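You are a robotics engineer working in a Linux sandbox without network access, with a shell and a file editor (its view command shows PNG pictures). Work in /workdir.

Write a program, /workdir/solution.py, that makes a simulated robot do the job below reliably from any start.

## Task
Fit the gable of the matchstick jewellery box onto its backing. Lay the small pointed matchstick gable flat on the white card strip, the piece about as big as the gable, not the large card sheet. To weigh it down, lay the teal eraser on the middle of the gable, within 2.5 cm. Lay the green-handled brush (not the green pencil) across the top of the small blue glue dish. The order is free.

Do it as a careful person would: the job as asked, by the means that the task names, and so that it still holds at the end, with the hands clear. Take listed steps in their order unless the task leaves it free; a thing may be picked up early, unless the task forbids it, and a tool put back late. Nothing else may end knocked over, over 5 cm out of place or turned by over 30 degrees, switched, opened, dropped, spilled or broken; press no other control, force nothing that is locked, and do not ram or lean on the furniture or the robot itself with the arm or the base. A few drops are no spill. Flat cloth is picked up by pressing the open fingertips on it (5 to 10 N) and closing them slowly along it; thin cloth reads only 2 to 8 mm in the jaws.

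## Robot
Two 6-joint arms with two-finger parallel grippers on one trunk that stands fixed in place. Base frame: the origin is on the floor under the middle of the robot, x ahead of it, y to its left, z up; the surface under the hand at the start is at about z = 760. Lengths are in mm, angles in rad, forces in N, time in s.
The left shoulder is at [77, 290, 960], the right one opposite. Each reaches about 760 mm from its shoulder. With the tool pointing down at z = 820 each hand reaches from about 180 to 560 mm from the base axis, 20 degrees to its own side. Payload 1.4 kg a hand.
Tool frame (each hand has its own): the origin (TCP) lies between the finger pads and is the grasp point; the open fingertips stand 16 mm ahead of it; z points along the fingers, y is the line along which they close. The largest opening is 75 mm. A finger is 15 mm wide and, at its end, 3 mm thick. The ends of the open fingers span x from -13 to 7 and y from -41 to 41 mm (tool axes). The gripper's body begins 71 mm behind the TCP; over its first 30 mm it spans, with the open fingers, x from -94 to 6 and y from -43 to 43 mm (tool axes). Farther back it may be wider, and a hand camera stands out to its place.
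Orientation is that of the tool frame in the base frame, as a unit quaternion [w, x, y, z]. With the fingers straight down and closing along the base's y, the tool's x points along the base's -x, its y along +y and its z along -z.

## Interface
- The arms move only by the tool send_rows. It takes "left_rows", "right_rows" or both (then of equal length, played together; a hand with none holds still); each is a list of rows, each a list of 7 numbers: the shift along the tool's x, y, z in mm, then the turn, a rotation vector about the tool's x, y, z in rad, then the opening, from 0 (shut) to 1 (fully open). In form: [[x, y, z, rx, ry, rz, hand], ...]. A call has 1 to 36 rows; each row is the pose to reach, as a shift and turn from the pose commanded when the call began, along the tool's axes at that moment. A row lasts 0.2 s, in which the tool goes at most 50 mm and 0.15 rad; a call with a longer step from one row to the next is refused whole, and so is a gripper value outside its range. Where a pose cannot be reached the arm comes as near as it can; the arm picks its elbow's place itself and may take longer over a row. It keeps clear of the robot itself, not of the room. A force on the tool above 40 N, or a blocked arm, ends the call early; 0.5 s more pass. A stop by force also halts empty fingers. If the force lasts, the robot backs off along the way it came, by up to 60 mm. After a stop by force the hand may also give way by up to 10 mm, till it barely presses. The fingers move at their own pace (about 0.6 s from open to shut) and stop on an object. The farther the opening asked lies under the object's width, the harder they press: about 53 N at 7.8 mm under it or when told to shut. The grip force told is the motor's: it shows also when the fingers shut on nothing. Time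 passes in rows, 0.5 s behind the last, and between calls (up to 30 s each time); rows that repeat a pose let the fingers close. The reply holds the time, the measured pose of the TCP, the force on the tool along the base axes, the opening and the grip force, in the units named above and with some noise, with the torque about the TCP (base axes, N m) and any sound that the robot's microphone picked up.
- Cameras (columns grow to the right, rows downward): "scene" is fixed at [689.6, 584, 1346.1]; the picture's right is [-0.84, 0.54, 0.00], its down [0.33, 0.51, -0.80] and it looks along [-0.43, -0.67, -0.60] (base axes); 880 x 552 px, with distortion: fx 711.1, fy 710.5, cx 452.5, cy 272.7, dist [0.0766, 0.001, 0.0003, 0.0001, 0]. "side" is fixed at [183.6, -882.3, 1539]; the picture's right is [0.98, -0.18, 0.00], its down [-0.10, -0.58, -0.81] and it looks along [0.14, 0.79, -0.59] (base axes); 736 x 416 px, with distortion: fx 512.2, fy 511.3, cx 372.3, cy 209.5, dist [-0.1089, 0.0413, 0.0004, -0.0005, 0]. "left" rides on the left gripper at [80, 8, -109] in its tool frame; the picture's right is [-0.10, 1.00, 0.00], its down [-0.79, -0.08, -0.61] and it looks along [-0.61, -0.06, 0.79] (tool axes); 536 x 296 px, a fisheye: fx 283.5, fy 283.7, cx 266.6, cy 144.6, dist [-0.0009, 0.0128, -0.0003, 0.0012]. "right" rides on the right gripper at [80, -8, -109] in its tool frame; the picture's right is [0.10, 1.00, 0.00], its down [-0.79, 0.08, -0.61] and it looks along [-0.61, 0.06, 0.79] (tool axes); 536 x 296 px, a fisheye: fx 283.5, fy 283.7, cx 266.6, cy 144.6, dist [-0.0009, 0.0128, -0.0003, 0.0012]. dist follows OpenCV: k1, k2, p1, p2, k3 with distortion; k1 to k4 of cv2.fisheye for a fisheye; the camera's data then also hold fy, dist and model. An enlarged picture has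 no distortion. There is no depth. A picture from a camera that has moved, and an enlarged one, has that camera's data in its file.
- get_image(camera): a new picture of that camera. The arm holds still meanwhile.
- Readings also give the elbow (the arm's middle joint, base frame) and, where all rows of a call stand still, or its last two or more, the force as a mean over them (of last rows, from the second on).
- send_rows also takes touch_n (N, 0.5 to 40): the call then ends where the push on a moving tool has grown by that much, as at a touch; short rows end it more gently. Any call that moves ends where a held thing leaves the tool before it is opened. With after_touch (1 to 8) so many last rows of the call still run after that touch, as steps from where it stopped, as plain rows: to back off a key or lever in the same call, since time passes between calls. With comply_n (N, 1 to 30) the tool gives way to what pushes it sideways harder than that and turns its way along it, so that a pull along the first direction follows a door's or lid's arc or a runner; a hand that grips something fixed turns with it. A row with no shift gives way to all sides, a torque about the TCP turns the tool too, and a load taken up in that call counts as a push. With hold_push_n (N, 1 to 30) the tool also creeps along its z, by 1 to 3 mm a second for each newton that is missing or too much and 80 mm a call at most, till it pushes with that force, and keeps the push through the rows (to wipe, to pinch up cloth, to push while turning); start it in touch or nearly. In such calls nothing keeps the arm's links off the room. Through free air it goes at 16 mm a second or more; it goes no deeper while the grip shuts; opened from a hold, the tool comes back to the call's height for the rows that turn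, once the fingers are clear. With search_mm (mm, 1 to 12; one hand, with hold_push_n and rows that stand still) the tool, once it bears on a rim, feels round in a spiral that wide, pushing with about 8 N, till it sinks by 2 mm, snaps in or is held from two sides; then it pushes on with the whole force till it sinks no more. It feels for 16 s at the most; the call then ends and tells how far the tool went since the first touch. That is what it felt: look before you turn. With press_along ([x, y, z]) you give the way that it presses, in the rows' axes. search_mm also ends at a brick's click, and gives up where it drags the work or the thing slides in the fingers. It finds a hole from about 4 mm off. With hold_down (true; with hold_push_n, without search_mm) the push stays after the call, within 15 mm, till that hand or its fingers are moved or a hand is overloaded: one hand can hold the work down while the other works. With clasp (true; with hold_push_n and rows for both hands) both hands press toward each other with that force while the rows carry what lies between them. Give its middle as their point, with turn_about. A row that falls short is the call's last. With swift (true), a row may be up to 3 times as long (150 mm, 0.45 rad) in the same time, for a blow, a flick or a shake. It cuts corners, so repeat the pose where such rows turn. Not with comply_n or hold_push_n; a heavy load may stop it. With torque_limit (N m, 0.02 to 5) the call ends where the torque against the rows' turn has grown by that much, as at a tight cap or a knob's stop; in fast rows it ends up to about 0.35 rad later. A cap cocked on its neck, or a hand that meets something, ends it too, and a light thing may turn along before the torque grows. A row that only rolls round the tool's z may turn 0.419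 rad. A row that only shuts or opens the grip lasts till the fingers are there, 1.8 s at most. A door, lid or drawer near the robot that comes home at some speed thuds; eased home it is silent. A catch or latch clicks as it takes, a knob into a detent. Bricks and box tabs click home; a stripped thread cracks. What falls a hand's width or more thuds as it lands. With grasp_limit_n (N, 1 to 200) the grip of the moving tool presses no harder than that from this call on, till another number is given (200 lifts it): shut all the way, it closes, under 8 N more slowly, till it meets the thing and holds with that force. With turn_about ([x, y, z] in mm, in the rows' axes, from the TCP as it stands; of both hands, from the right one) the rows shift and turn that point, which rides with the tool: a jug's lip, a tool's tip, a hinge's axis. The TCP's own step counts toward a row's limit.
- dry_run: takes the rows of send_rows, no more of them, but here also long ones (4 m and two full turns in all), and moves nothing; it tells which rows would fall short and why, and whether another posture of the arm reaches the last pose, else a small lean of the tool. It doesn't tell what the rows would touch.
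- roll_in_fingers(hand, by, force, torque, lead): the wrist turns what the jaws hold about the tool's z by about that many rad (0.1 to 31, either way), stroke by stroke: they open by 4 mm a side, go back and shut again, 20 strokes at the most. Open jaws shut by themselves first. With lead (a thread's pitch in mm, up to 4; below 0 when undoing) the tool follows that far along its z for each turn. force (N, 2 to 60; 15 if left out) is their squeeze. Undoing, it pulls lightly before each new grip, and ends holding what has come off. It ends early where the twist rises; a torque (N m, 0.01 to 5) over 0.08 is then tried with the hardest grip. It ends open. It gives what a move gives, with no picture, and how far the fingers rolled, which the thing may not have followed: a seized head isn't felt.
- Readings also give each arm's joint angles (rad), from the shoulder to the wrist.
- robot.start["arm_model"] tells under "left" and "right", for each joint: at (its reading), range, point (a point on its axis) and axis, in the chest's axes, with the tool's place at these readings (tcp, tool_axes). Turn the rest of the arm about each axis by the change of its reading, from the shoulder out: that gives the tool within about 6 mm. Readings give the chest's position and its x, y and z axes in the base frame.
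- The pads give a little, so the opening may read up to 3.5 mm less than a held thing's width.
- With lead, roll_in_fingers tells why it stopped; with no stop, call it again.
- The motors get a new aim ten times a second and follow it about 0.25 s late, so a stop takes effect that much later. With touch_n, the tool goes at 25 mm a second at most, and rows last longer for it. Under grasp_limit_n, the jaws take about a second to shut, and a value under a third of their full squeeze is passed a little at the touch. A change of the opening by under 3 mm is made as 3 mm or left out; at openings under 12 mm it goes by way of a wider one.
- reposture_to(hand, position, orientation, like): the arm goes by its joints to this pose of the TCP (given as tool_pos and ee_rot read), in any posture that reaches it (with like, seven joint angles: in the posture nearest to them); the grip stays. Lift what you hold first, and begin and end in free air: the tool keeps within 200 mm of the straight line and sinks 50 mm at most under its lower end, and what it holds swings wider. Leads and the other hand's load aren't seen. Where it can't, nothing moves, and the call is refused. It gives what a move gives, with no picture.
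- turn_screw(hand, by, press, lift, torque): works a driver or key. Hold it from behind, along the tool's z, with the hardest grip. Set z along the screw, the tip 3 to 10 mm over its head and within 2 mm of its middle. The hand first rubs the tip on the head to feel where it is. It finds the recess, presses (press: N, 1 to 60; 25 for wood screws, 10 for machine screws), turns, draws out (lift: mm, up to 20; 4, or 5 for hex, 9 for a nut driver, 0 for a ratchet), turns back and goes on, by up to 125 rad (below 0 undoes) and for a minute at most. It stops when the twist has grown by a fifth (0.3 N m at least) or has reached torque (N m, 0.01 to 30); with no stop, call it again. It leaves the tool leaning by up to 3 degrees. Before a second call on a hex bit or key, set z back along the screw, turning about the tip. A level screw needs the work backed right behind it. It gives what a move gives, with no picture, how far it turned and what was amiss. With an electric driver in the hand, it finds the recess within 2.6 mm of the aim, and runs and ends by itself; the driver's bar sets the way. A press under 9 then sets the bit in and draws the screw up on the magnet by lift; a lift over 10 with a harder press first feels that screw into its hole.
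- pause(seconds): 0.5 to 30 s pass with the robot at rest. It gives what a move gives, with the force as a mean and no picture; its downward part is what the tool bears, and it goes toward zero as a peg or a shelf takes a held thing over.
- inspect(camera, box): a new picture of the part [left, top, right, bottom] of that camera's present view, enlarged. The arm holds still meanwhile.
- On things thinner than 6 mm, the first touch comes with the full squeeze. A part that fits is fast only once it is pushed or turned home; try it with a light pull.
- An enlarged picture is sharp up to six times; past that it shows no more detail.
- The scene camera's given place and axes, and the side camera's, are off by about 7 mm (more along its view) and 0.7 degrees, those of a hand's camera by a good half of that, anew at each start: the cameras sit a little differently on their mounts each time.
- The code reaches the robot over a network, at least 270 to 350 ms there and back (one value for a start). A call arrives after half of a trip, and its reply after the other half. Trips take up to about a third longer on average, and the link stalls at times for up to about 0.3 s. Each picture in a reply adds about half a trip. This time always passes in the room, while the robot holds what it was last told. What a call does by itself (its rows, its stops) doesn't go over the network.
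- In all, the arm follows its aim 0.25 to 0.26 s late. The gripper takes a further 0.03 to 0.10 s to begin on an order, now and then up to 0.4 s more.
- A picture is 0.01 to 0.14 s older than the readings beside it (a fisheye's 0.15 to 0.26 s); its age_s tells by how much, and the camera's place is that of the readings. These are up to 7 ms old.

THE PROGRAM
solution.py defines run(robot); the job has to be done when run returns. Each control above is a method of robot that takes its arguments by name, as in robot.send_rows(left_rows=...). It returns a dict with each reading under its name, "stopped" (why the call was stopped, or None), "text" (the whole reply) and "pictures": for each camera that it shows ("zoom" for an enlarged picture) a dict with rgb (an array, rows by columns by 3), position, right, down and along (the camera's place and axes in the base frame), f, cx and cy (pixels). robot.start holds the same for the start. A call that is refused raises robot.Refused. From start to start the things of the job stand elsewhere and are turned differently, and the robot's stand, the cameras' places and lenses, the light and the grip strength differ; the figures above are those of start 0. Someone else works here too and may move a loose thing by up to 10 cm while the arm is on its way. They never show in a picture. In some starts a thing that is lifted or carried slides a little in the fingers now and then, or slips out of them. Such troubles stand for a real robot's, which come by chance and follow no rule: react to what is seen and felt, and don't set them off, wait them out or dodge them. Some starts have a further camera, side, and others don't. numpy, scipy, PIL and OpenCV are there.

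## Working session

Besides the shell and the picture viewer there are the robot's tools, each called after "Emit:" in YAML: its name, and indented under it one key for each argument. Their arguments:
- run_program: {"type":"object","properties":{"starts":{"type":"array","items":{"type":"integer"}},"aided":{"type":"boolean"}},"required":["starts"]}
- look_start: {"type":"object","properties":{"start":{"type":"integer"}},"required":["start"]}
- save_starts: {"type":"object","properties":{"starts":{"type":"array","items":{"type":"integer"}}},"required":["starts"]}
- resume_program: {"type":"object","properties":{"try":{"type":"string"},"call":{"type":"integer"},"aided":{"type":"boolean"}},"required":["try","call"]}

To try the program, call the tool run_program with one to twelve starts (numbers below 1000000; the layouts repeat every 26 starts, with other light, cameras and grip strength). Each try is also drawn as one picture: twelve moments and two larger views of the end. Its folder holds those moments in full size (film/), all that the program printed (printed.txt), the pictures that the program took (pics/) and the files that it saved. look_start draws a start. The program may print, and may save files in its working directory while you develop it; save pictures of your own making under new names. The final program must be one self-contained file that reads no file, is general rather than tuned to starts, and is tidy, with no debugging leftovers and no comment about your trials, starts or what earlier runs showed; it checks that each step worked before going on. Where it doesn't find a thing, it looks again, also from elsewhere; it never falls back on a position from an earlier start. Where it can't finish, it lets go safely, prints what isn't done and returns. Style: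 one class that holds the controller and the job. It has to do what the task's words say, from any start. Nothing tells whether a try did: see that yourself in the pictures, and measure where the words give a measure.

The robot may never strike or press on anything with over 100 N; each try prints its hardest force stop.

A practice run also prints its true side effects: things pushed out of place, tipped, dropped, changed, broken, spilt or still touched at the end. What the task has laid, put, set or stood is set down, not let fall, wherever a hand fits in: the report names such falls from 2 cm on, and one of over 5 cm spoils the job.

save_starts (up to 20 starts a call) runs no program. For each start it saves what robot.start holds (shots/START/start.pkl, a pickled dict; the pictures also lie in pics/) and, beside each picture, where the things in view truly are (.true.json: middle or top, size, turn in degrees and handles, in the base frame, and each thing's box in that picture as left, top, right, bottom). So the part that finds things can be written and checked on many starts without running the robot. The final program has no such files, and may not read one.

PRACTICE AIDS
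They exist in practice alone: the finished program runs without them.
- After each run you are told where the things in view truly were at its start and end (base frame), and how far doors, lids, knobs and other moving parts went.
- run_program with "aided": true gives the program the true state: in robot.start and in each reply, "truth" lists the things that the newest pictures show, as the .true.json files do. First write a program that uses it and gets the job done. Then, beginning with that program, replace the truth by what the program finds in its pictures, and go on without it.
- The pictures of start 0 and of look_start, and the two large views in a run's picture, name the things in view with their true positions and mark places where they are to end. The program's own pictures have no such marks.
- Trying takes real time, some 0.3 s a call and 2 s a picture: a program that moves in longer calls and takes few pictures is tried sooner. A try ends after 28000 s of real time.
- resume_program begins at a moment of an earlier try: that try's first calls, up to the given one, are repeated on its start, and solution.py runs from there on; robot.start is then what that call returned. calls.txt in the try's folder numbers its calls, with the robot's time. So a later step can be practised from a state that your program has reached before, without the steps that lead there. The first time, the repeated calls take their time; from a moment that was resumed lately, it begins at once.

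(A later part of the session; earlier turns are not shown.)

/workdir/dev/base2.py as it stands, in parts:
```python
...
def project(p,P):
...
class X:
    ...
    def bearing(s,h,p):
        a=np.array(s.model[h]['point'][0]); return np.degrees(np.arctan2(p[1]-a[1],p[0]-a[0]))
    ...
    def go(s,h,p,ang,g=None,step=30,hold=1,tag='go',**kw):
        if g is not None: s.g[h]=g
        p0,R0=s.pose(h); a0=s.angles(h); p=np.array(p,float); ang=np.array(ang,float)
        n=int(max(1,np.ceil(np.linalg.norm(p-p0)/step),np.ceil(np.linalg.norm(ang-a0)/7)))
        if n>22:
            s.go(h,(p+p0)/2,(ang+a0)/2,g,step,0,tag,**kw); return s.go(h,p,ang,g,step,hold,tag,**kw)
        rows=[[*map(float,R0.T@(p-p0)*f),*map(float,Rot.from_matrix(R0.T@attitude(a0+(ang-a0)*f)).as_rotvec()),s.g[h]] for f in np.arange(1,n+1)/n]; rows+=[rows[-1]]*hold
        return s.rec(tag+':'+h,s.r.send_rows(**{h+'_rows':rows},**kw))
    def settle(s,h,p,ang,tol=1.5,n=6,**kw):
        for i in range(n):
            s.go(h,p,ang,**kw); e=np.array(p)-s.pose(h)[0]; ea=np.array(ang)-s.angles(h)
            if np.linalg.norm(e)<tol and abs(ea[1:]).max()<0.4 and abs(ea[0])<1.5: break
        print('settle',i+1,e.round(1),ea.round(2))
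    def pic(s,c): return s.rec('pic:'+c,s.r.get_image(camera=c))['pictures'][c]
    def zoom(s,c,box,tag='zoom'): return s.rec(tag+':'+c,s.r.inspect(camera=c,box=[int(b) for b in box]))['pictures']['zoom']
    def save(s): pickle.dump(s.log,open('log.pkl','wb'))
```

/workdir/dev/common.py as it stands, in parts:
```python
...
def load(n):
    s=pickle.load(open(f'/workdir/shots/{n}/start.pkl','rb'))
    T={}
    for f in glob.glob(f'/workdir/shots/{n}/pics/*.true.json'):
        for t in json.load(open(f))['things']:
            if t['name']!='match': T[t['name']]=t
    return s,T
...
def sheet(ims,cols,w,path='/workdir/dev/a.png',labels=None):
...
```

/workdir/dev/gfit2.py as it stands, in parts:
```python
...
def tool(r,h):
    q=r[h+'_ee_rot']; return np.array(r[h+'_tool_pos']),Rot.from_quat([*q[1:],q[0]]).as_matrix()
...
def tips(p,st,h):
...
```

View /workdir/dev/a.png

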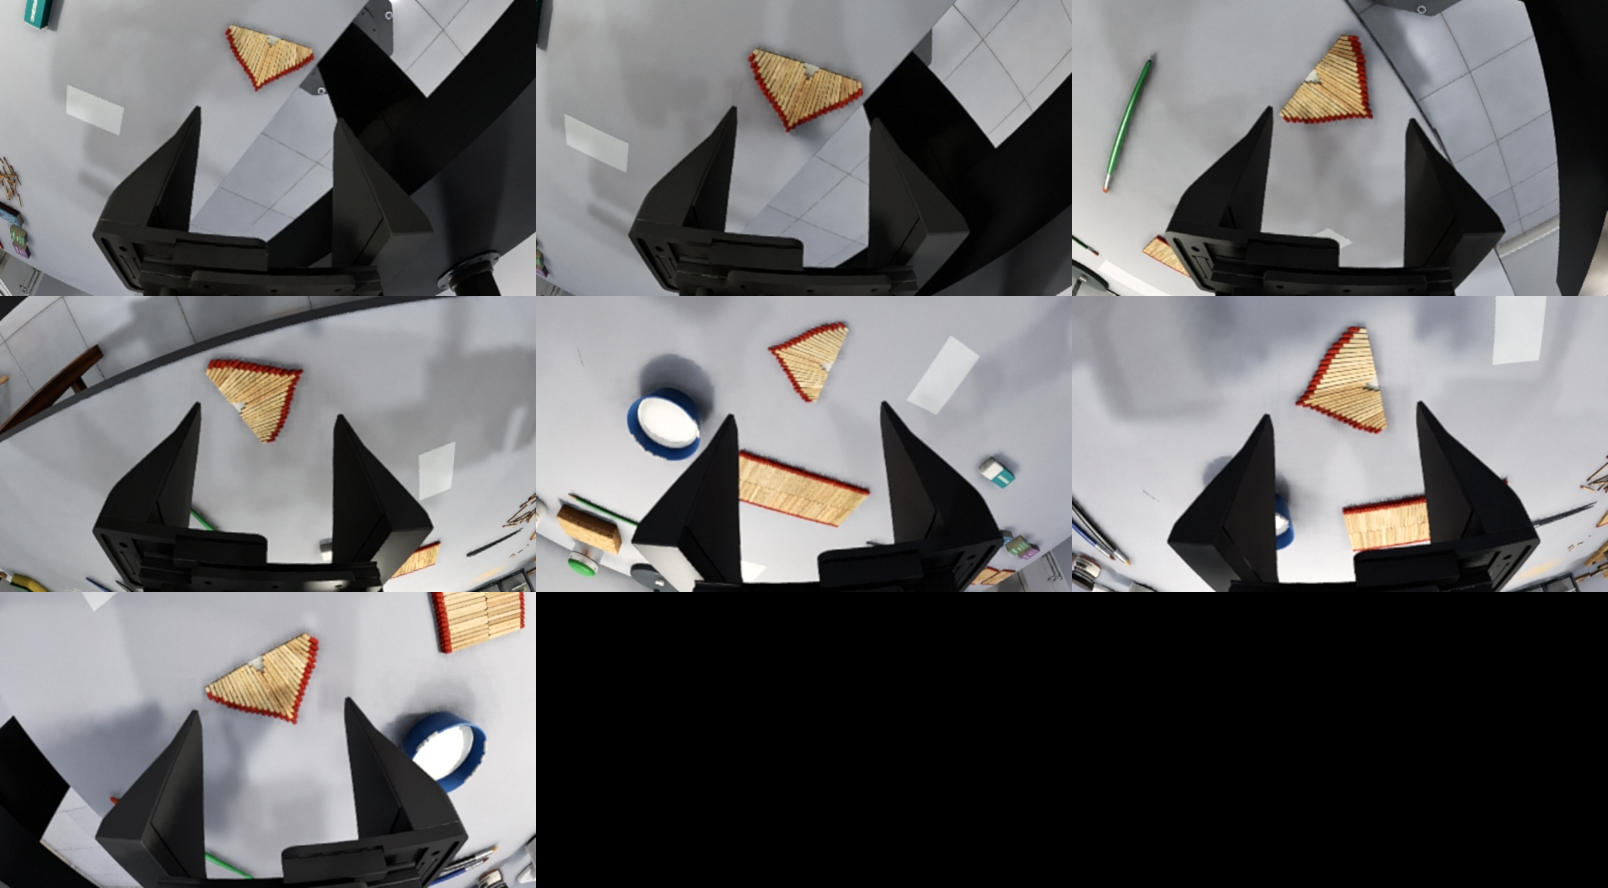

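```bash
cd /workdir; cat dev/base2.py > solution.py; cat >> solution.py <<'E'
def run(robot):
    x=X(robot)
    for h in('left','right'): x.zoom(h,[170,60,370,170],'tips')
    x.go('left',[300,340,950],[0,0,0]); x.go('right',[300,-340,950],[0,0,0])
    sc=robot.start['pictures']['scene']
    for k,w in(('glue brush',85),('glue dish',45),('eraser',45),('matchstick gable',45)):
        u,v=project(sc,x.T[k]['centre']); x.zoom('scene',[u-w,v-w,u+w,v+w],k)
    for h,k,z in(('right','glue brush',860),('right','glue dish',860),('left','eraser',820),('left','card strip',820)):
        g=np.array(x.T[k]['centre']); b=x.bearing(h,g)
        pit=20 if 'dish' in k else 0
        x.go(h,[g[0],g[1],880],[b,pit,0]); x.pic(h); g=np.array(x.T[k]['centre'])
        x.settle(h,[g[0]+(20 if pit else 0),g[1],z],[b,pit,0],tol=3,n=2); p=x.pic(h); u,v=project(p,g); w=130 if 'brush' in k else 85
        x.zoom(h,[u-w,max(0,v-w),u+w,max(0,v-w)+2*w],k)
        if 'dish' in k or 'card' in k: x.go(h,[300,-340 if h=='right' else 340,950],[0,0,0])
    x.save()
E
```

```text
(no output)
```

Emit:
run_program:
  starts: [0,4]
  aided: true

```text
start 0: the program ran to its end; ended at 37 s after 32 calls; force stops 0; side effects: none; picture: runs/007_start0/film.png
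truly, at the start (base frame, mm): matchstick gable middle [337.0, -10.0, 762.0], turned 124.0 degrees; card strip middle [400.0, 100.0, 760.0], its own corners [[364.0, 114.0, 760.0], [368.0, 77.0, 760.0], [436.0, 85.0, 760.0], [432.0, 122.0, 760.0]], 100% lying open; eraser middle [403.0, 249.0, 766.0], turned -90.0 degrees; glue brush middle [341.0, -133.0, 764.0], turned 137.0 degrees; glue dish middle [496.0, -140.0, 773.0], turned 27.0 degrees; varnish brush middle [602.0, -344.0, 766.0], turned -4.0 degrees; match middle [516.0, 301.0, 761.0], turned -66.0 degrees; match middle [530.0, 290.0, 761.0], turned -71.0 degrees; match middle [526.0, 306.0, 764.0], turned 33.0 degrees; long matchstick panel middle [588.0, 62.0, 763.0], turned -90.0 degrees; match middle [556.0, 274.0, 761.0], turned -43.0 degrees; match middle [536.0, 318.0, 761.0], turned 113.0 degrees; match middle [521.0, 336.0, 761.0], turned -92.0 degrees; match middle [536.0, 323.0, 764.0], turned 7.0 degrees; paint brush middle [596.0, -393.0, 765.0], turned 7.0 degrees; match middle [574.0, 290.0, 761.0], turned 106.0 degrees
truly, at the end (base frame, mm): matchstick gable middle [337.0, -10.0, 762.0], turned 124.0 degrees; card strip middle [400.0, 100.0, 760.0], its own corners [[364.0, 114.0, 760.0], [368.0, 77.0, 760.0], [436.0, 85.0, 760.0], [432.0, 122.0, 760.0]], 100% lying open; eraser middle [403.0, 249.0, 766.0], turned -90.0 degrees; glue brush middle [341.0, -133.0, 764.0], turned 137.0 degrees; glue dish middle [496.0, -140.0, 773.0], turned 27.0 degrees; match middle [516.0, 376.0, 761.0], turned -88.0 degrees; match middle [516.0, 301.0, 761.0], turned -66.0 degrees; match middle [521.0, 336.0, 761.0], turned -92.0 degrees; match middle [526.0, 306.0, 764.0], turned 33.0 degrees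; match middle [533.0, 351.0, 761.0], turned -79.0 degrees; match middle [536.0, 323.0, 764.0], turned 7.0 degrees; match middle [530.0, 290.0, 761.0], turned -71.0 degrees; match middle [536.0, 365.0, 764.0], turned 65.0 degrees; match middle [535.0, 374.0, 764.0], turned 64.0 degrees; match middle [536.0, 318.0, 761.0], turned 113.0 degrees; match middle [544.0, 377.0, 761.0], turned 94.0 degrees
truly, parts that move: blue matchbox tray slides from 0 (shut) to 40 (open) mm: 0 at the start, 0 to 0 on the way, 0 at the end; green matchbox tray slides from 0 (shut) to 40 (open) mm: 0 at the start, 0 to 0 on the way, 0 at the end; purple matchbox tray slides from 0 (shut) to 40 (open) mm: 0 at the start, 0 to 0 on the way, 0 at the end; tweezer leg turns from 0 (shut) to 4 (open) degrees: -0 at the start, -0 to -0 on the way, -0 at the end
settle 2 [0.1 0.  1.2] [-0.02  0.11 -0.03]
settle 1 [-1.2 -0.1 -0.7] [ 0.38 -0.33  0.04]
settle 2 [1.1 0.1 1.4] [0.03 0.22 0.13]
settle 1 [-1.6  1.2 -2.2] [ 0.28 -0.11 -0.03]

start 4: the program ran to its end; ended at 39 s after 33 calls; force stops 0; side effects: none; picture: runs/007_start4/film.png
truly, at the start (base frame, mm): matchstick gable middle [294.0, -84.0, 762.0], turned -58.0 degrees; card strip middle [400.0, 100.0, 760.0], its own corners [[364.0, 114.0, 760.0], [368.0, 77.0, 760.0], [436.0, 85.0, 760.0], [432.0, 122.0, 760.0]], 100% lying open; eraser middle [349.0, 163.0, 766.0], turned -90.0 degrees; glue brush middle [346.0, -127.0, 764.0], turned 90.0 degrees; glue dish middle [513.0, -104.0, 773.0], turned 57.0 degrees; match middle [516.0, 301.0, 761.0], turned -66.0 degrees; match middle [530.0, 290.0, 761.0], turned -71.0 degrees; long matchstick panel middle [588.0, 62.0, 763.0], turned -90.0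 degrees; match middle [526.0, 306.0, 764.0], turned 33.0 degrees; match middle [556.0, 274.0, 761.0], turned -43.0 degrees; match middle [536.0, 318.0, 761.0], turned 113.0 degrees; match middle [521.0, 336.0, 761.0], turned -92.0 degrees; match middle [536.0, 323.0, 764.0], turned 7.0 degrees; match middle [574.0, 290.0, 761.0], turned 106.0 degrees; match middle [587.0, 274.0, 761.0], turned -114.0 degrees; match middle [578.0, 297.0, 764.0], turned 84.0 degrees
truly, at the end (base frame, mm): matchstick gable middle [294.0, -84.0, 762.0], turned -58.0 degrees; card strip middle [400.0, 100.0, 760.0], its own corners [[364.0, 114.0, 760.0], [368.0, 77.0, 760.0], [436.0, 85.0, 760.0], [432.0, 122.0, 760.0]], 100% lying open; eraser middle [349.0, 163.0, 766.0], turned -90.0 degrees; glue brush middle [346.0, -127.0, 764.0], turned 90.0 degrees; glue dish middle [513.0, -104.0, 773.0], turned 57.0 degrees; match middle [516.0, 376.0, 761.0], turned -88.0 degrees; match middle [516.0, 301.0, 761.0], turned -66.0 degrees; match middle [521.0, 336.0, 761.0], turned -92.0 degrees; match middle [526.0, 306.0, 764.0], turned 33.0 degrees; match middle [533.0, 351.0, 761.0], turned -79.0 degrees; match middle [536.0, 323.0, 764.0], turned 7.0 degrees; match middle [530.0, 290.0, 761.0], turned -71.0 degrees; match middle [536.0, 365.0, 764.0], turned 65.0 degrees; match middle [535.0, 374.0, 764.0], turned 64.0 degrees; match middle [536.0, 318.0, 761.0], turned 113.0 degrees; match middle [544.0, 377.0, 761.0], turned 94.0 degrees
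settle 2 [ 0.2 -0.2  0.4] [-0.15 -0.14 -0.08]
settle 1 [-0.1  1.   0.5] [0.38 0.07 0.3 ]
settle 2 [0.3 0.  0.7] [ 0.04  0.05 -0.22]
settle 2 [0.4 0.4 1. ] [-0.09  0.03 -0.11]
```

```bash
cd /workdir/dev; python - <<'E'
from common import *
ims=[]
for n in (0,4):
    L=pickle.load(open(f'/workdir/runs/007_start{n}/log.pkl','rb'))
    z=[r['pictures']['zoom']['rgb'] for t,r in L if 'zoom' in r.get('pictures',{}) and 'tips' not in t]; print([a.shape for a in z]); ims+=z
sheet(ims,4,400)
E
```

```text
[(548, 880, 3), (548, 880, 3), (548, 880, 3), (548, 880, 3), (536, 536, 3), (536, 536, 3), (536, 536, 3), (536, 536, 3)]
[(548, 880, 3), (548, 880, 3), (548, 880, 3), (548, 880, 3), (536, 536, 3), (536, 536, 3), (536, 536, 3), (536, 536, 3)]
```

View /workdir/dev/a.png

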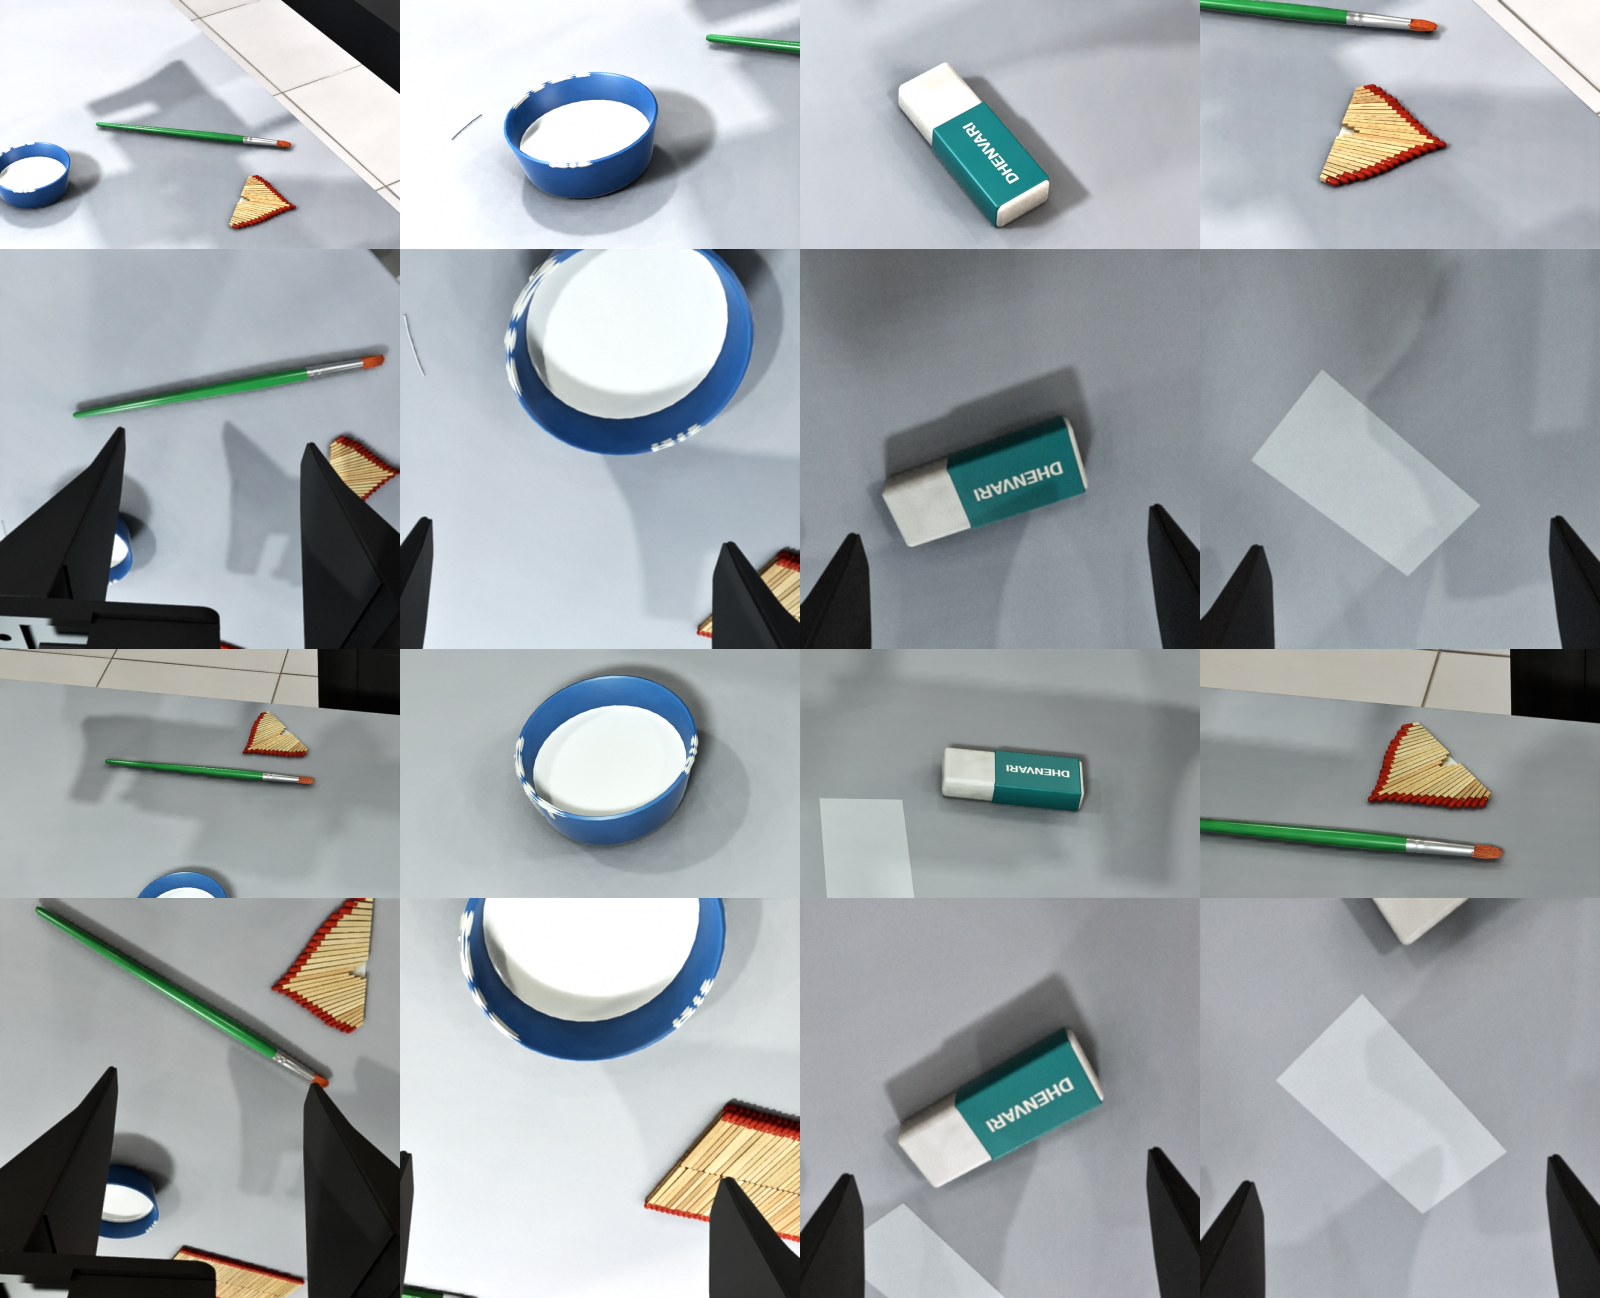

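```bash
cd /workdir/dev; cat > vis.py <<'E'
import cv2
import numpy as np
from scipy import ndimage
from scipy.optimize import least_squares
from scipy.spatial.transform import Rotation

TABLE = 760.0
HUES = {'green': (130, 24), 'teal': (177, 17), 'blue': (214, 18), 'wood': (22, 36), 'red': (6, 20)}


def prism(outline, low, high):
    """Corners of an upright prism whose outline is mirrored about its x axis."""
    return np.array([(x, side * y, z) for x, y in outline for side in (1, -1) for z in (low, high)], float)


def ring(radius, z):
    turn = np.linspace(0, 2 * np.pi, 32, endpoint=False)
    return np.c_[radius * np.cos(turn), radius * np.sin(turn), np.full(32, z)]


# Each thing is a list of parts (colour layer, weight, convex body, bodies whose overlap is a hole),
# about its middle and over what it lies on. x points to the apex, the bristles, the bare rubber.
GABLE = prism([(-19.5, 34), (-12, 36), (-2, 30.5), (30.5, 0)], 1, 2.5)
SHAPES = {
    'gable': [('wood', 2, GABLE, []),
              ('red', 1, GABLE, [prism([(-30, 37), (-17, 36), (-7, 27.5), (24, 0)], 1, 2.5)])],
    'card': [('pale', 1, prism([(-34, 18.5), (34, 18.5)], 0, 0), [])],
    'eraser': [('teal', 3, prism([(-29.5, 11), (9, 11)], 1, 12), []),
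               ('pale', 1, prism([(9, 10.5), (31, 10.5)], 10, 12), [])],
    'brush': [('green', 2, prism([(-95, 2), (-40, 3.3), (10, 4), (46, 3.2)], 4, 4), []),
              ('red', 1, prism([(80, 3), (90, 3), (95, 1.5)], 4, 4), [])],
    'dish': [('blue', 1, np.r_[ring(34.5, 27), ring(30, 0)], [ring(33.5, 27), ring(30, 10)])],
}


def spin(yaw):
    return Rotation.from_euler('z', yaw, degrees=True).as_matrix()


def project(pic, points):
    """Pixel (column, row) of base-frame points in a picture."""
    offset = np.asarray(points, float) - pic['position']
    x, y, z = (offset @ pic[axis] for axis in ('right', 'down', 'along'))
    k = pic.get('dist')
    if pic.get('model') == 'fisheye':
        r = np.maximum(np.hypot(x, y), 1e-9)
        t = np.arctan2(r, z)
        scale = t * np.polyval([*k[::-1], 1], t * t) / r
    else:
        z = np.maximum(z, 1e-3)
        r2 = np.minimum((x * x + y * y) / (z * z), 1.5)
        scale = (1 if k is None else np.polyval([k[4], k[1], k[0], 1], r2)) / z
    return np.stack([pic['cx'] + pic['f'] * x * scale, pic['cy'] + pic.get('fy', pic['f']) * y * scale], -1)


def colour_layers(rgb):
    """Soft masks of the colours in HUES, the log brightness and what the black robot leaves free."""
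    rgb = cv2.GaussianBlur(rgb.astype(np.float32), (0, 0), 0.6)
    level = np.percentile(rgb.mean(2), 70)
    lit = rgb[rgb.mean(2) > 0.6 * level][::7]
    rgb /= np.median(lit / lit.mean(1, keepdims=True), 0)
    hue, saturation, value = cv2.split(cv2.cvtColor(rgb, cv2.COLOR_RGB2HSV))
    vivid = np.clip((saturation * value / (value + 0.15 * level) - 0.12) / 0.18, 0, 1)
    layers = {name: vivid * np.clip((width - abs((hue - middle + 180) % 360 - 180)) / 8 + 0.5, 0, 1)
              for name, (middle, width) in HUES.items()}
    black = ndimage.binary_opening((value < 0.36 * level) & (vivid < 0.5), iterations=2)
    layers['free'] = ~ndimage.binary_dilation(black, iterations=3)
    layers['grey'] = layers['free'] * (1 - cv2.dilate(vivid, np.ones((5, 5))))
    layers['pale'] = np.log(rgb.min(2) + 10)
    return {name: layer.astype(np.float32) for name, layer in layers.items()}


def slopes(image):
    return [cv2.Scharr(image, cv2.CV_32F, *order) / 32 for order in ((1, 0), (0, 1))]


def silhouette(part, yaw, eye, plane, radius, step):
    """A part as seen from eye, drawn on the level plane at that height over its support."""
    size = (2 * radius + 1) * step * 2

    def hull(points):
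        points = points @ spin(yaw).T
        flat = eye[:2] + (points[:, :2] - eye[:2]) * (eye[2] - plane) / (eye[2] - points[:, 2:])
        corners = cv2.convexHull(np.int32((flat * 2 + size / 2 - 0.5) * 16))
        return cv2.fillConvexPoly(np.zeros((size, size), np.float32), corners, 1, shift=4)

    mask = hull(part[2])
    if part[3]:
        mask *= 1 - np.prod([hull(hole) for hole in part[3]], 0)
    return cv2.resize(mask, (2 * radius + 1,) * 2, interpolation=cv2.INTER_AREA)


def match(pic, name, middle, span, yaws, step, support, unseen):
    """Best place of a thing within span of middle: (x, y, yaw) and a score of up to 1.

    Coloured parts score by their overlap, pale ones by how much of their outline is an edge.
    Parts that are hidden or outside the picture count as missing with the weight unseen.
    """
    parts = SHAPES[name]
    plane = parts[0][2][:, 2].max()
    radius = int((max(np.hypot(*part[2][:, :2].T).max() for part in parts) + 8 + plane) / step)
    reach = np.ceil(np.broadcast_to(span, 2) / step).astype(int)
    xs, ys = (middle[i] + step * np.arange(-reach[i] - radius, reach[i] + radius + 1) for i in (0, 1))
    grid = np.stack(np.broadcast_arrays(xs[None], ys[:, None], support + plane), -1)
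    pixels = project(pic, grid).astype(np.float32)
    eye = pic['position'] - [middle[0], middle[1], support]
    blur = 0.35 * step * pic['f'] / np.linalg.norm(eye)

    def flat(layer, border=cv2.BORDER_CONSTANT):
        return cv2.remap(cv2.GaussianBlur(pic['layers'][layer], (0, 0), blur), pixels, None, cv2.INTER_LINEAR,
                         borderMode=border)

    def overlap(image, stamp):
        return cv2.matchTemplate(image, stamp, cv2.TM_CCORR)

    free = flat('free')
    maps = {part[0]: flat(part[0]) * free for part in parts}
    if 'pale' in maps:
        grey = flat('grey')
        edges = slopes(cv2.GaussianBlur(flat('pale', cv2.BORDER_REPLICATE), (0, 0), 0.7))
        edges = [edge * grey / np.hypot(np.hypot(*edges), 0.012) for edge in edges]
    rim = cv2.getStructuringElement(cv2.MORPH_ELLIPSE, (2 * round(7 / step) + 1,) * 2)
    best = (np.array([*middle[:2], 0.0]), -1.0)
    for yaw in yaws:
        gained = possible = 0
        for part in parts:
            mask = silhouette(part, yaw, eye, plane, radius, step)
            if part[0] == 'pale':
                outline = slopes(mask)
                length = np.hypot(*outline)
                seen = overlap(grey, length) / length.sum()
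                score = sum(map(overlap, edges, outline)) / length.sum()
            else:
                seen = overlap(free, mask) / mask.sum()
                inside = overlap(maps[part[0]], mask) / mask.sum()
                around = overlap(maps[part[0]], cv2.dilate(mask, rim)) / mask.sum()
                score = seen * 2 * inside / (seen + around + 0.01)
            gained = gained + part[1] * score
            possible = possible + part[1] * (seen + unseen * (1 - seen))
        score = gained / possible
        row, column = np.unravel_index(score.argmax(), score.shape)
        if score[row, column] > best[1]:
            best = np.array([xs[column + radius], ys[row + radius], yaw]), float(score[row, column])
    return best


def locate(pic, name, middle, span, yaw=None, support=TABLE, unseen=0.5):
    """Coarse, then fine search for a thing; yaw, if given, limits it to nearby turns."""
    if 'layers' not in pic:
        pic['layers'] = colour_layers(pic['rgb'])
    period = {'dish': 1, 'card': 180}.get(name, 360)
    coarse = np.arange(0, period, 6) if yaw is None else yaw + np.arange(-18, 19, 6)
    place, _ = match(pic, name, middle, span, coarse[:period], 3, support, unseen)
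    return match(pic, name, place, 7, (place[2] + np.arange(-6, 6.1, 1))[:period], 1, support, unseen)
E
cat > tvis.py <<'E'
import os; os.environ['OMP_NUM_THREADS']='1'; os.environ['OPENBLAS_NUM_THREADS']='1'
from common import load,sheet,ortho
from vis import *
import sys,time,pickle
from multiprocessing import Pool
cv2.setNumThreads(1)
np.set_printoptions(suppress=True,precision=2,linewidth=200)
N={'gable':'matchstick gable','card':'card strip','eraser':'eraser','brush':'glue brush','dish':'glue dish'}
def one(a):
    n,c=a; s,T=load(n); p=s['pictures'][c]; out=[]
    for k,nm in N.items():
        t0=time.time(); q,sc=locate(p,k,[440,0],[270,400]); t=T[nm]
        ty=t.get('yaw',7)+(12 if k=='gable' else 0); per=180 if k=='card' else 360
        out.append((n,c,k,*(q[:2]-t['centre'][:2]),0 if k=='dish' else (q[2]-ty+per/2)%per-per/2,sc,time.time()-t0))
    return out
if __name__=='__main__':
    R=sum(Pool(2).map(one,[(n,c) for n in range(40) for c in('scene','side')]),[])
    pickle.dump(R,open('R.pkl','wb'))
    for c in('scene','side'):
        for k in N:
            r=[x for x in R if x[1]==c and x[2]==k]; v=np.array([x[3:] for x in r]); ok=(np.hypot(v[:,0],v[:,1])<35)&(abs(v[:,2])<15)
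            print(c,k,ok.sum(),'mean',v[ok].mean(0),'sd',v[ok].std(0)[:3],'low',np.sort(v[ok,3])[:4],'bad',[(x[0],round(x[6],2),int(np.hypot(x[3],x[4])),int(x[5])) for x,o in zip(r,ok) if not o])
E
time python tvis.py
```

```text
scene gable 40 mean [1.4  0.1  0.3  0.88 0.37] sd [10.75  8.19  0.84] low [0.84 0.85 0.85 0.86] bad []
scene card 39 mean [ 1.26 -0.92 -0.67  0.92  0.07] sd [10.04  8.18  0.52] low [0.76 0.87 0.88 0.88] bad [(34, 0.66, 211, 85)]
scene eraser 40 mean [2.05 0.23 0.72 0.84 0.27] sd [9.47 9.42 0.63] low [0.71 0.73 0.75 0.76] bad []
scene brush 39 mean [ 0.21 -0.03 -0.21  0.81  0.41] sd [10.31  7.27  0.56] low [0.73 0.73 0.74 0.75] bad [(17, 0.7, 40, 1)]
scene dish 39 mean [-0.26 -1.1   0.    0.82  0.01] sd [8.83 6.55 0.  ] low [0.75 0.75 0.76 0.78] bad [(17, 0.8, 37, 0)]
side gable 35 mean [0.49 0.2  0.43 0.85 0.33] sd [5.97 8.06 0.77] low [0.8  0.81 0.82 0.82] bad [(7, 0.73, 588, -149), (15, 0.74, 529, -177), (26, 0.72, 259, 3), (33, 0.73, 315, 33), (39, 0.73, 300, 58)]
side card 39 mean [ 0.72 -0.05 -0.56  0.88  0.06] sd [5.5  7.46 0.9 ] low [0.62 0.68 0.74 0.8 ] bad [(39, 0.48, 298, 83)]
side eraser 40 mean [1.32 0.1  0.6  0.75 0.27] sd [5.13 7.96 1.09] low [0.5  0.52 0.53 0.56] bad []
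side brush 39 mean [ 0.67 -0.67 -0.03  0.73  0.41] sd [6.01 6.76 0.73] low [0.35 0.59 0.59 0.6 ] bad [(3, 0.35, 42, -3)]
side dish 40 mean [ 0.6  -0.97  0.    0.76  0.01] sd [5.45 7.37 0.  ] low [0.39 0.47 0.6  0.68] bad []
real	0m45.062s
user	1m27.053s
sys	0m0.938s
```

```bash
cd /workdir/dev; python - <<'E'
from common import *
import vis
R=pickle.load(open('R.pkl','rb'))
N={'gable':'matchstick gable','card':'card strip','eraser':'eraser','brush':'glue brush','dish':'glue dish'}
ims=[];lab=[]
for n,c,k in[(34,'scene','card'),(7,'side','gable'),(26,'side','gable'),(33,'side','gable'),(39,'side','gable'),(17,'scene','brush')]:
    s,T=load(n); p=s['pictures'][c]; im=p['rgb'].copy(); r=[x for x in R if x[:3]==(n,c,k)][0]; t=np.array(T[N[k]]['centre'])
    cv2.circle(im,tuple(project(p,t).astype(int)),20,(0,255,0),1); cv2.circle(im,tuple(project(p,t+[r[3],r[4],0]).astype(int)),20,(255,0,0),1); ims.append(im);lab.append((n,c,k))
sheet(ims,3,600,labels=lab)
E
```

```text
(no output)
```

View /workdir/dev/a.png

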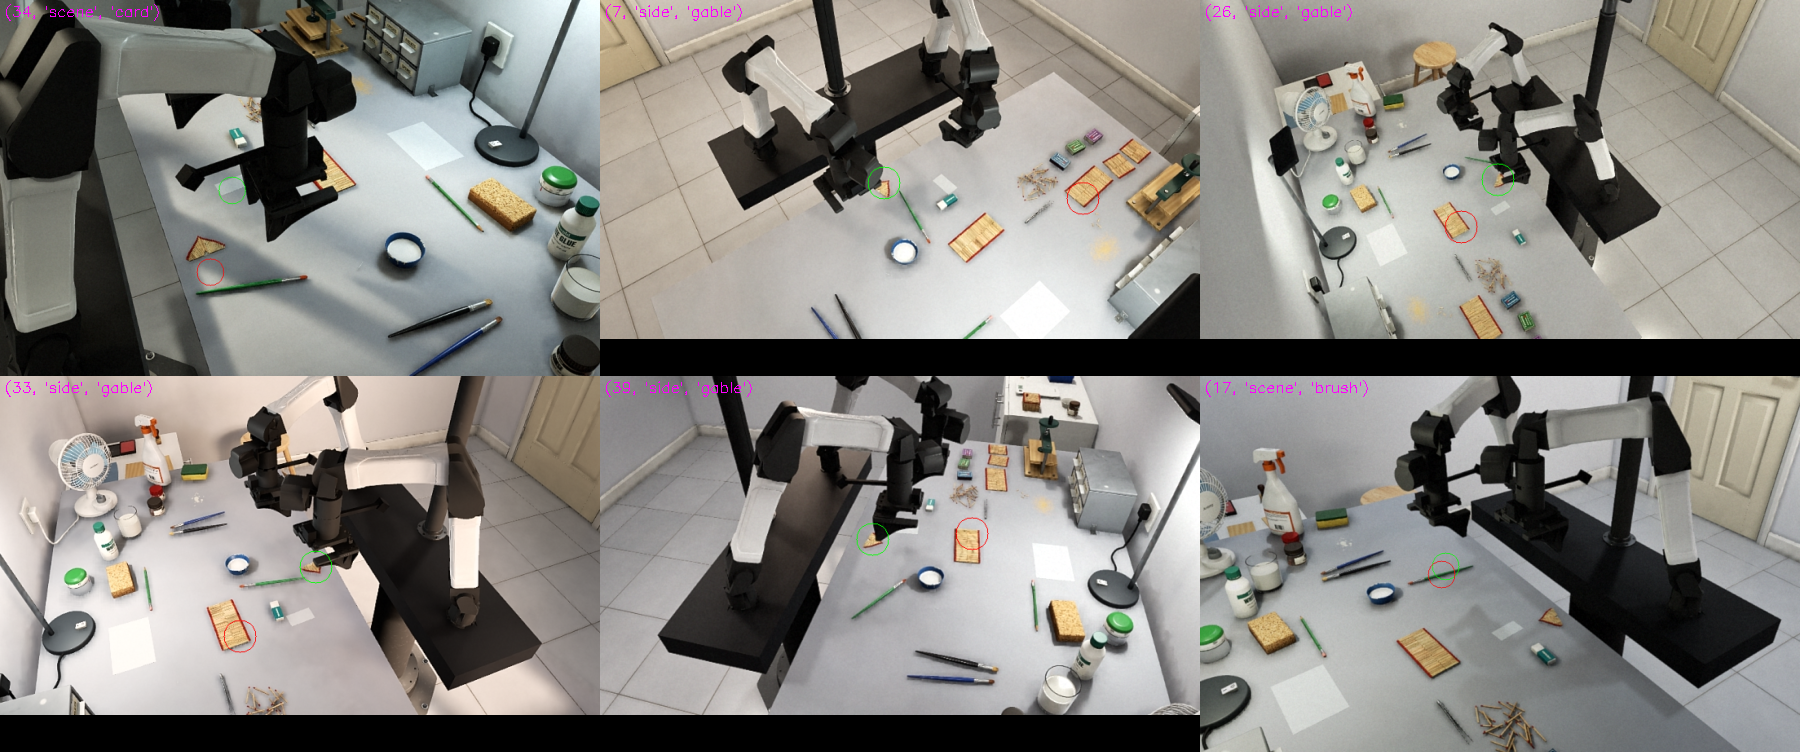

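```bash
cd /workdir/dev; python - <<'E'
s=open('vis.py').read()
s=s.replace(", 'wood': (22, 36), 'red': (6, 20)}",", 'wood': (22, 36)}")
s=s.replace("('red', 1, prism([(80, 3)","('wood', 1, prism([(80, 3)")
s=s.replace("""    black = ndimage""","""    r, g, b = cv2.split(rgb + 8)
    layers['red'] = np.clip(((r - g) / (r + g) - 0.5 * np.maximum(g - b, 0) / (g + b) - 0.12) / 0.3, 0, 1)
    black = ndimage""")
s=s.replace("(2 * round(7 / step) + 1,)","(2 * round(9 / step) + 1,)").replace("+ 8 + plane)","+ 10 + plane)")
s=s.replace("score = seen * 2 * inside / (seen + around + 0.01)","score = seen * 2 * inside / (seen + 2 * around - inside + 0.01)")
s=s.replace("('wood', 2, GABLE","('wood', 4, GABLE")
s=s.replace("""

def spin(""","""# Middles of the gable's match heads, from the middle of its base.
HEADS = np.array([
    [6.39, 34.33], [9.59, 32.82], [11.92, 30.72], [15.49, 28.91], [18.37, 26.63], [20.39, 24.0],
    [22.99, 21.56], [25.79, 19.04], [28.2, 16.49], [31.34, 14.0], [34.12, 11.3], [36.83, 8.72],
    [39.47, 6.17], [43.54, 3.61], [47.17, 0.94], [43.31, -1.93], [39.71, -4.4], [37.02, -6.99],
    [34.14, -9.82], [31.89, -12.42], [29.02, -15.24], [26.82, -17.63], [24.58, -20.33], [21.78, -22.82],
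    [18.84, -25.18], [16.17, -27.7], [11.97, -29.48], [9.56, -31.7], [5.58, -33.76]])
BASE_TO_MIDDLE = 19.5


def spin(""",1)
s+='''

def head_pattern(blur):
    """Points round the gable's match heads, about its middle, and how red each looks at that blur."""
    step = max(0.3, blur / 2)
    grid = np.stack(np.meshgrid(np.arange(-10, 62, step), np.arange(-48, 48, step)), -1)
    sticks = HEADS + [90, 0]
    sticks /= np.linalg.norm(sticks, axis=1, keepdims=True)
    offsets = grid[:, :, None] - HEADS
    along = np.clip((offsets * sticks).sum(-1), -1.4, 1.4)
    outside = np.linalg.norm(offsets - along[..., None] * sticks, axis=-1).min(-1) - 1.57
    red = ndimage.gaussian_filter(np.clip(0.5 - outside / step, 0, 1), blur / step)
    near = outside < 2.5 + 2.5 * blur
    return np.c_[grid[near] - [BASE_TO_MIDDLE, 0], np.zeros(near.sum())], red[near]


def fit_gable(pic, place, support=TABLE):
    """Position and axes of the gable's mid-plane from its match heads, the misfit and the share seen."""
    pose = np.array([0, 0, np.radians(place[2]) * 50, place[0], place[1], support + 1.6])

    def sample(image, points, pose):
        axes = Rotation.from_euler('zyx', pose[2::-1] / 50)
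        return ndimage.map_coordinates(image, project(pic, axes.apply(points) + pose[3:]).T[::-1], order=1)

    for blur in (2, 1, 0.4):
        points, red = head_pattern(blur)
        pixels = 0.92 * blur * pic['f'] / np.linalg.norm(pose[3:] - pic['position'])
        image = cv2.GaussianBlur(pic['layers']['red'], (0, 0), pixels)
        free = sample(pic['layers']['free'], points, pose)
        fit = least_squares(
            lambda shift: np.r_[(sample(image, points, pose + shift - 1) - red) * free, 0.02 * (shift - 1)],
            np.ones(6), diff_step=0.02, max_nfev=25)
        pose = pose + fit.x - 1
    axes = Rotation.from_euler('zyx', pose[2::-1] / 50).as_matrix()
    return pose[3:], axes, np.sqrt(2 * fit.cost / (free.sum() + 1)), free @ red / red.sum()


def fingertip(pic, guess, scale):
    """Pixel of the middle of a fingertip's end, near guess; scale is in pixels a mm."""
    left, top = np.maximum(guess - 16 * scale, 0).astype(int)
    window = pic['rgb'][top:int(guess[1] + 20 * scale), left:int(guess[0] + 16 * scale)].max(2)
    window = cv2.GaussianBlur(window.astype(np.float32), (0, 0), 0.7)
    dark, bright = np.percentile(window, [4, 70])
    blobs = ndimage.label(ndimage.binary_opening(window < dark + 0.4 * (bright - dark)))[0]
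    rows, columns = np.nonzero(blobs == 1 + np.bincount(blobs[-2], minlength=2)[1:].argmax())
    if not len(rows):
        return guess + 16 * scale
    end = rows < rows.min() + 1.5 * scale
    return np.array([left + columns[end].mean(), top + rows[end].mean()])
'''
open('vis.py','w').write(s)
E
cat > ttip.py <<'E'
import os; os.environ['OMP_NUM_THREADS']='1'; os.environ['OPENBLAS_NUM_THREADS']='1'
from common import sheet
import gfit2,glob,pickle,time
from vis import *
np.set_printoptions(suppress=True,precision=2,linewidth=200)
ims=[];lab=[]
for f in sorted(glob.glob('../runs/00[67]*/log.pkl')):
    for t,r in pickle.load(open(f,'rb')):
        if t.startswith('tips'):
            h=t[5:];p=r['pictures']['zoom'];st=r['state'];T,R=gfit2.tool(st,h);w=st[h+'_opening']/2+1.8
            N=np.array([[5.5,-w,14.8],[5.5,w,14.8]]);uv=project(p,T+N@R.T);sc=np.linalg.norm(uv[1]-uv[0])/(2*w)
            o=np.array([fingertip(p,u,sc) for u in uv]); (c,A),d=gfit2.tips(p,st,h)
            old=project(dict(p,position=c,right=A[:,0],down=A[:,1],along=A[:,2]),N)
            print(f[8:20],h,d,((o-old)/sc).ravel(),round(sc,2)); im=p['rgb'].copy()
            for a,b in zip(o,uv): cv2.circle(im,tuple(a.astype(int)),3,(255,0,0),-1); cv2.circle(im,tuple(b.astype(int)),3,(0,255,0),-1)
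            ims.append(im[120:420]);lab.append(f[8:20]+h)
sheet(ims,4,400,labels=lab)
th,V=pickle.load(open('ba2.pkl','rb'))
for v in V[::3]:
    p=dict(v['p']); t0=time.time(); q,sc=locate(p,'gable',v['g']['centre'],45); t1=time.time(); c,A,e,seen=fit_gable(p,q); n0=Rotation.from_rotvec(v['pose'][:3]).apply([0,0,1])
    print(v['n'],v['h'],round(sc,2),'e',round(e,3),'seen',round(seen,2),'dtilt',np.degrees(A[:2,2]-n0[:2]),'dz',round(c[2]-v['pose'][5],2),'dxy',c[:2]-q[:2],round(t1-t0,2),round(time.time()-t1,2))
E
python ttip.py; python tvis.py
```

```text
006_start15/ left [ 3.81  0.28 -1.03  0.38] [-0.02  0.13  0.01  0.07] 4.91
006_start15/ right [-5.3   0.23  4.68 -0.14] [-0.03  0.18 -0.    0.18] 4.9
006_start24/ left [ 2.49 -0.69  0.63 -0.28] [-0.05  0.15  0.04  0.14] 4.91
006_start24/ right [-0.53  2.91 -2.09 -0.12] [-0.05  0.14  0.02  0.12] 4.9
006_start6/l left [-5.24 -2.6   6.71 -4.5 ] [2.98 3.57 3.33 0.19] 4.9
006_start6/l right [ 7.81 -2.94 -9.63  0.37] [-0.07  0.1  -0.01  0.06] 4.97
006_start9/l left [-4.54 -0.44  0.79  1.39] [-0.04  0.15  0.03  0.11] 4.88
006_start9/l right [ 3.92 -1.56 -5.63 -0.1 ] [-0.05  0.15  0.01  0.04] 4.89
007_start0/l left [ 6.6  -0.68 -5.71  1.15] [-0.02  0.08  0.01  0.14] 4.88
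007_start0/l right [ 3.88 -6.67 -4.41  0.37] [-0.01  0.08  0.03  0.12] 4.89
007_start4/l left [ 2.7  -0.46 -5.02  0.11] [0.02 0.12 0.01 0.14] 4.88
007_start4/l right [-2.79 -4.5   1.3   0.51] [-0.06  0.14  0.01  0.11] 4.91
6 left 0.88 e 0.099 seen 0.98 dtilt [-0.01  0.53] dz 0.82 dxy [-1.24 -1.8 ] 0.3 0.52
6 left 0.9 e 0.097 seen 1.0 dtilt [ 0.02 -0.07] dz 0.22 dxy [-0.1  -1.17] 0.26 0.28
6 left 0.88 e 0.089 seen 1.0 dtilt [0.08 0.01] dz -0.41 dxy [-0.99 -1.43] 0.25 0.3
15 right 0.9 e 0.086 seen 1.0 dtilt [0.08 0.01] dz -1.24 dxy [ 0.79 -1.04] 0.26 0.41
15 right 0.9 e 0.105 seen 0.99 dtilt [-0.02  0.08] dz -1.33 dxy [ 0.24 -0.09] 0.26 0.34
15 left 0.89 e 0.092 seen 1.0 dtilt [0.03 0.07] dz 0.03 dxy [-1.88  0.32] 0.26 0.31
15 left 0.87 e 0.126 seen 0.99 dtilt [-0.22 -0.2 ] dz -0.12 dxy [3.59 4.68] 0.25 0.31
24 right 0.89 e 0.098 seen 1.0 dtilt [-0.01 -0.14] dz 0.38 dxy [-1.15  1.74] 0.26 0.38
24 left 0.89 e 0.102 seen 1.0 dtilt [-0.09 -0.08] dz -0.61 dxy [-0.45  0.39] 0.26 0.27
24 left 0.9 e 0.099 seen 1.0 dtilt [ 0.13 -0.2 ] dz -0.37 dxy [1.32 1.37] 0.26 0.28
9 right 0.91 e 0.078 seen 0.98 dtilt [ 0.26 -0.03] dz -0.51 dxy [0.9  0.29] 0.25 0.3
9 right 0.91 e 0.102 seen 0.99 dtilt [0.01 0.04] dz -0.59 dxy [-0.91  0.15] 0.25 0.37
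9 left 0.89 e 0.099 seen 1.0 dtilt [-0.02 -0.  ] dz -1.15 dxy [-2.15 -0.95] 0.25 0.25
9 left 0.88 e 0.097 seen 1.0 dtilt [ 0.01 -0.03] dz -1.0 dxy [3.73 3.66] 0.25 0.31
scene gable 40 mean [ 1.5  -0.05  0.25  0.84  0.35] sd [10.72  8.13  0.66] low [0.78 0.78 0.79 0.79] bad []
scene card 39 mean [ 1.26 -0.92 -0.67  0.92  0.08] sd [10.04  8.18  0.52] low [0.76 0.87 0.88 0.88] bad [(34, 0.66, 211, 85)]
scene eraser 40 mean [2.08 0.17 0.8  0.82 0.27] sd [9.44 9.47 0.71] low [0.71 0.72 0.74 0.75] bad []
scene brush 39 mean [ 0.21 -0.03 -0.21  0.71  0.41] sd [10.31  7.27  0.56] low [0.58 0.6  0.61 0.62] bad [(17, 0.56, 40, 1)]
scene dish 39 mean [-0.26 -1.1   0.    0.8   0.01] sd [8.83 6.55 0.  ] low [0.73 0.74 0.74 0.74] bad [(17, 0.79, 37, 0)]
side gable 37 mean [0.35 0.16 0.43 0.76 0.32] sd [5.81 7.84 0.72] low [0.6  0.7  0.72 0.72] bad [(7, 0.6, 588, -149), (15, 0.66, 529, -177), (33, 0.61, 315, 33)]
side card 39 mean [ 0.72 -0.05 -0.56  0.88  0.08] sd [5.5  7.46 0.9 ] low [0.62 0.68 0.74 0.8 ] bad [(39, 0.48, 298, 83)]
side eraser 40 mean [1.3  0.05 0.6  0.74 0.27] sd [5.16 7.99 1.04] low [0.5  0.52 0.52 0.55] bad []
side brush 39 mean [ 0.79 -0.74  0.    0.64  0.41] sd [6.04 6.74 0.75] low [0.32 0.52 0.53 0.54] bad [(3, 0.34, 44, -3)]
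side dish 40 mean [ 0.6  -0.97  0.    0.75  0.01] sd [5.45 7.37 0.  ] low [0.38 0.47 0.6  0.66] bad []
```

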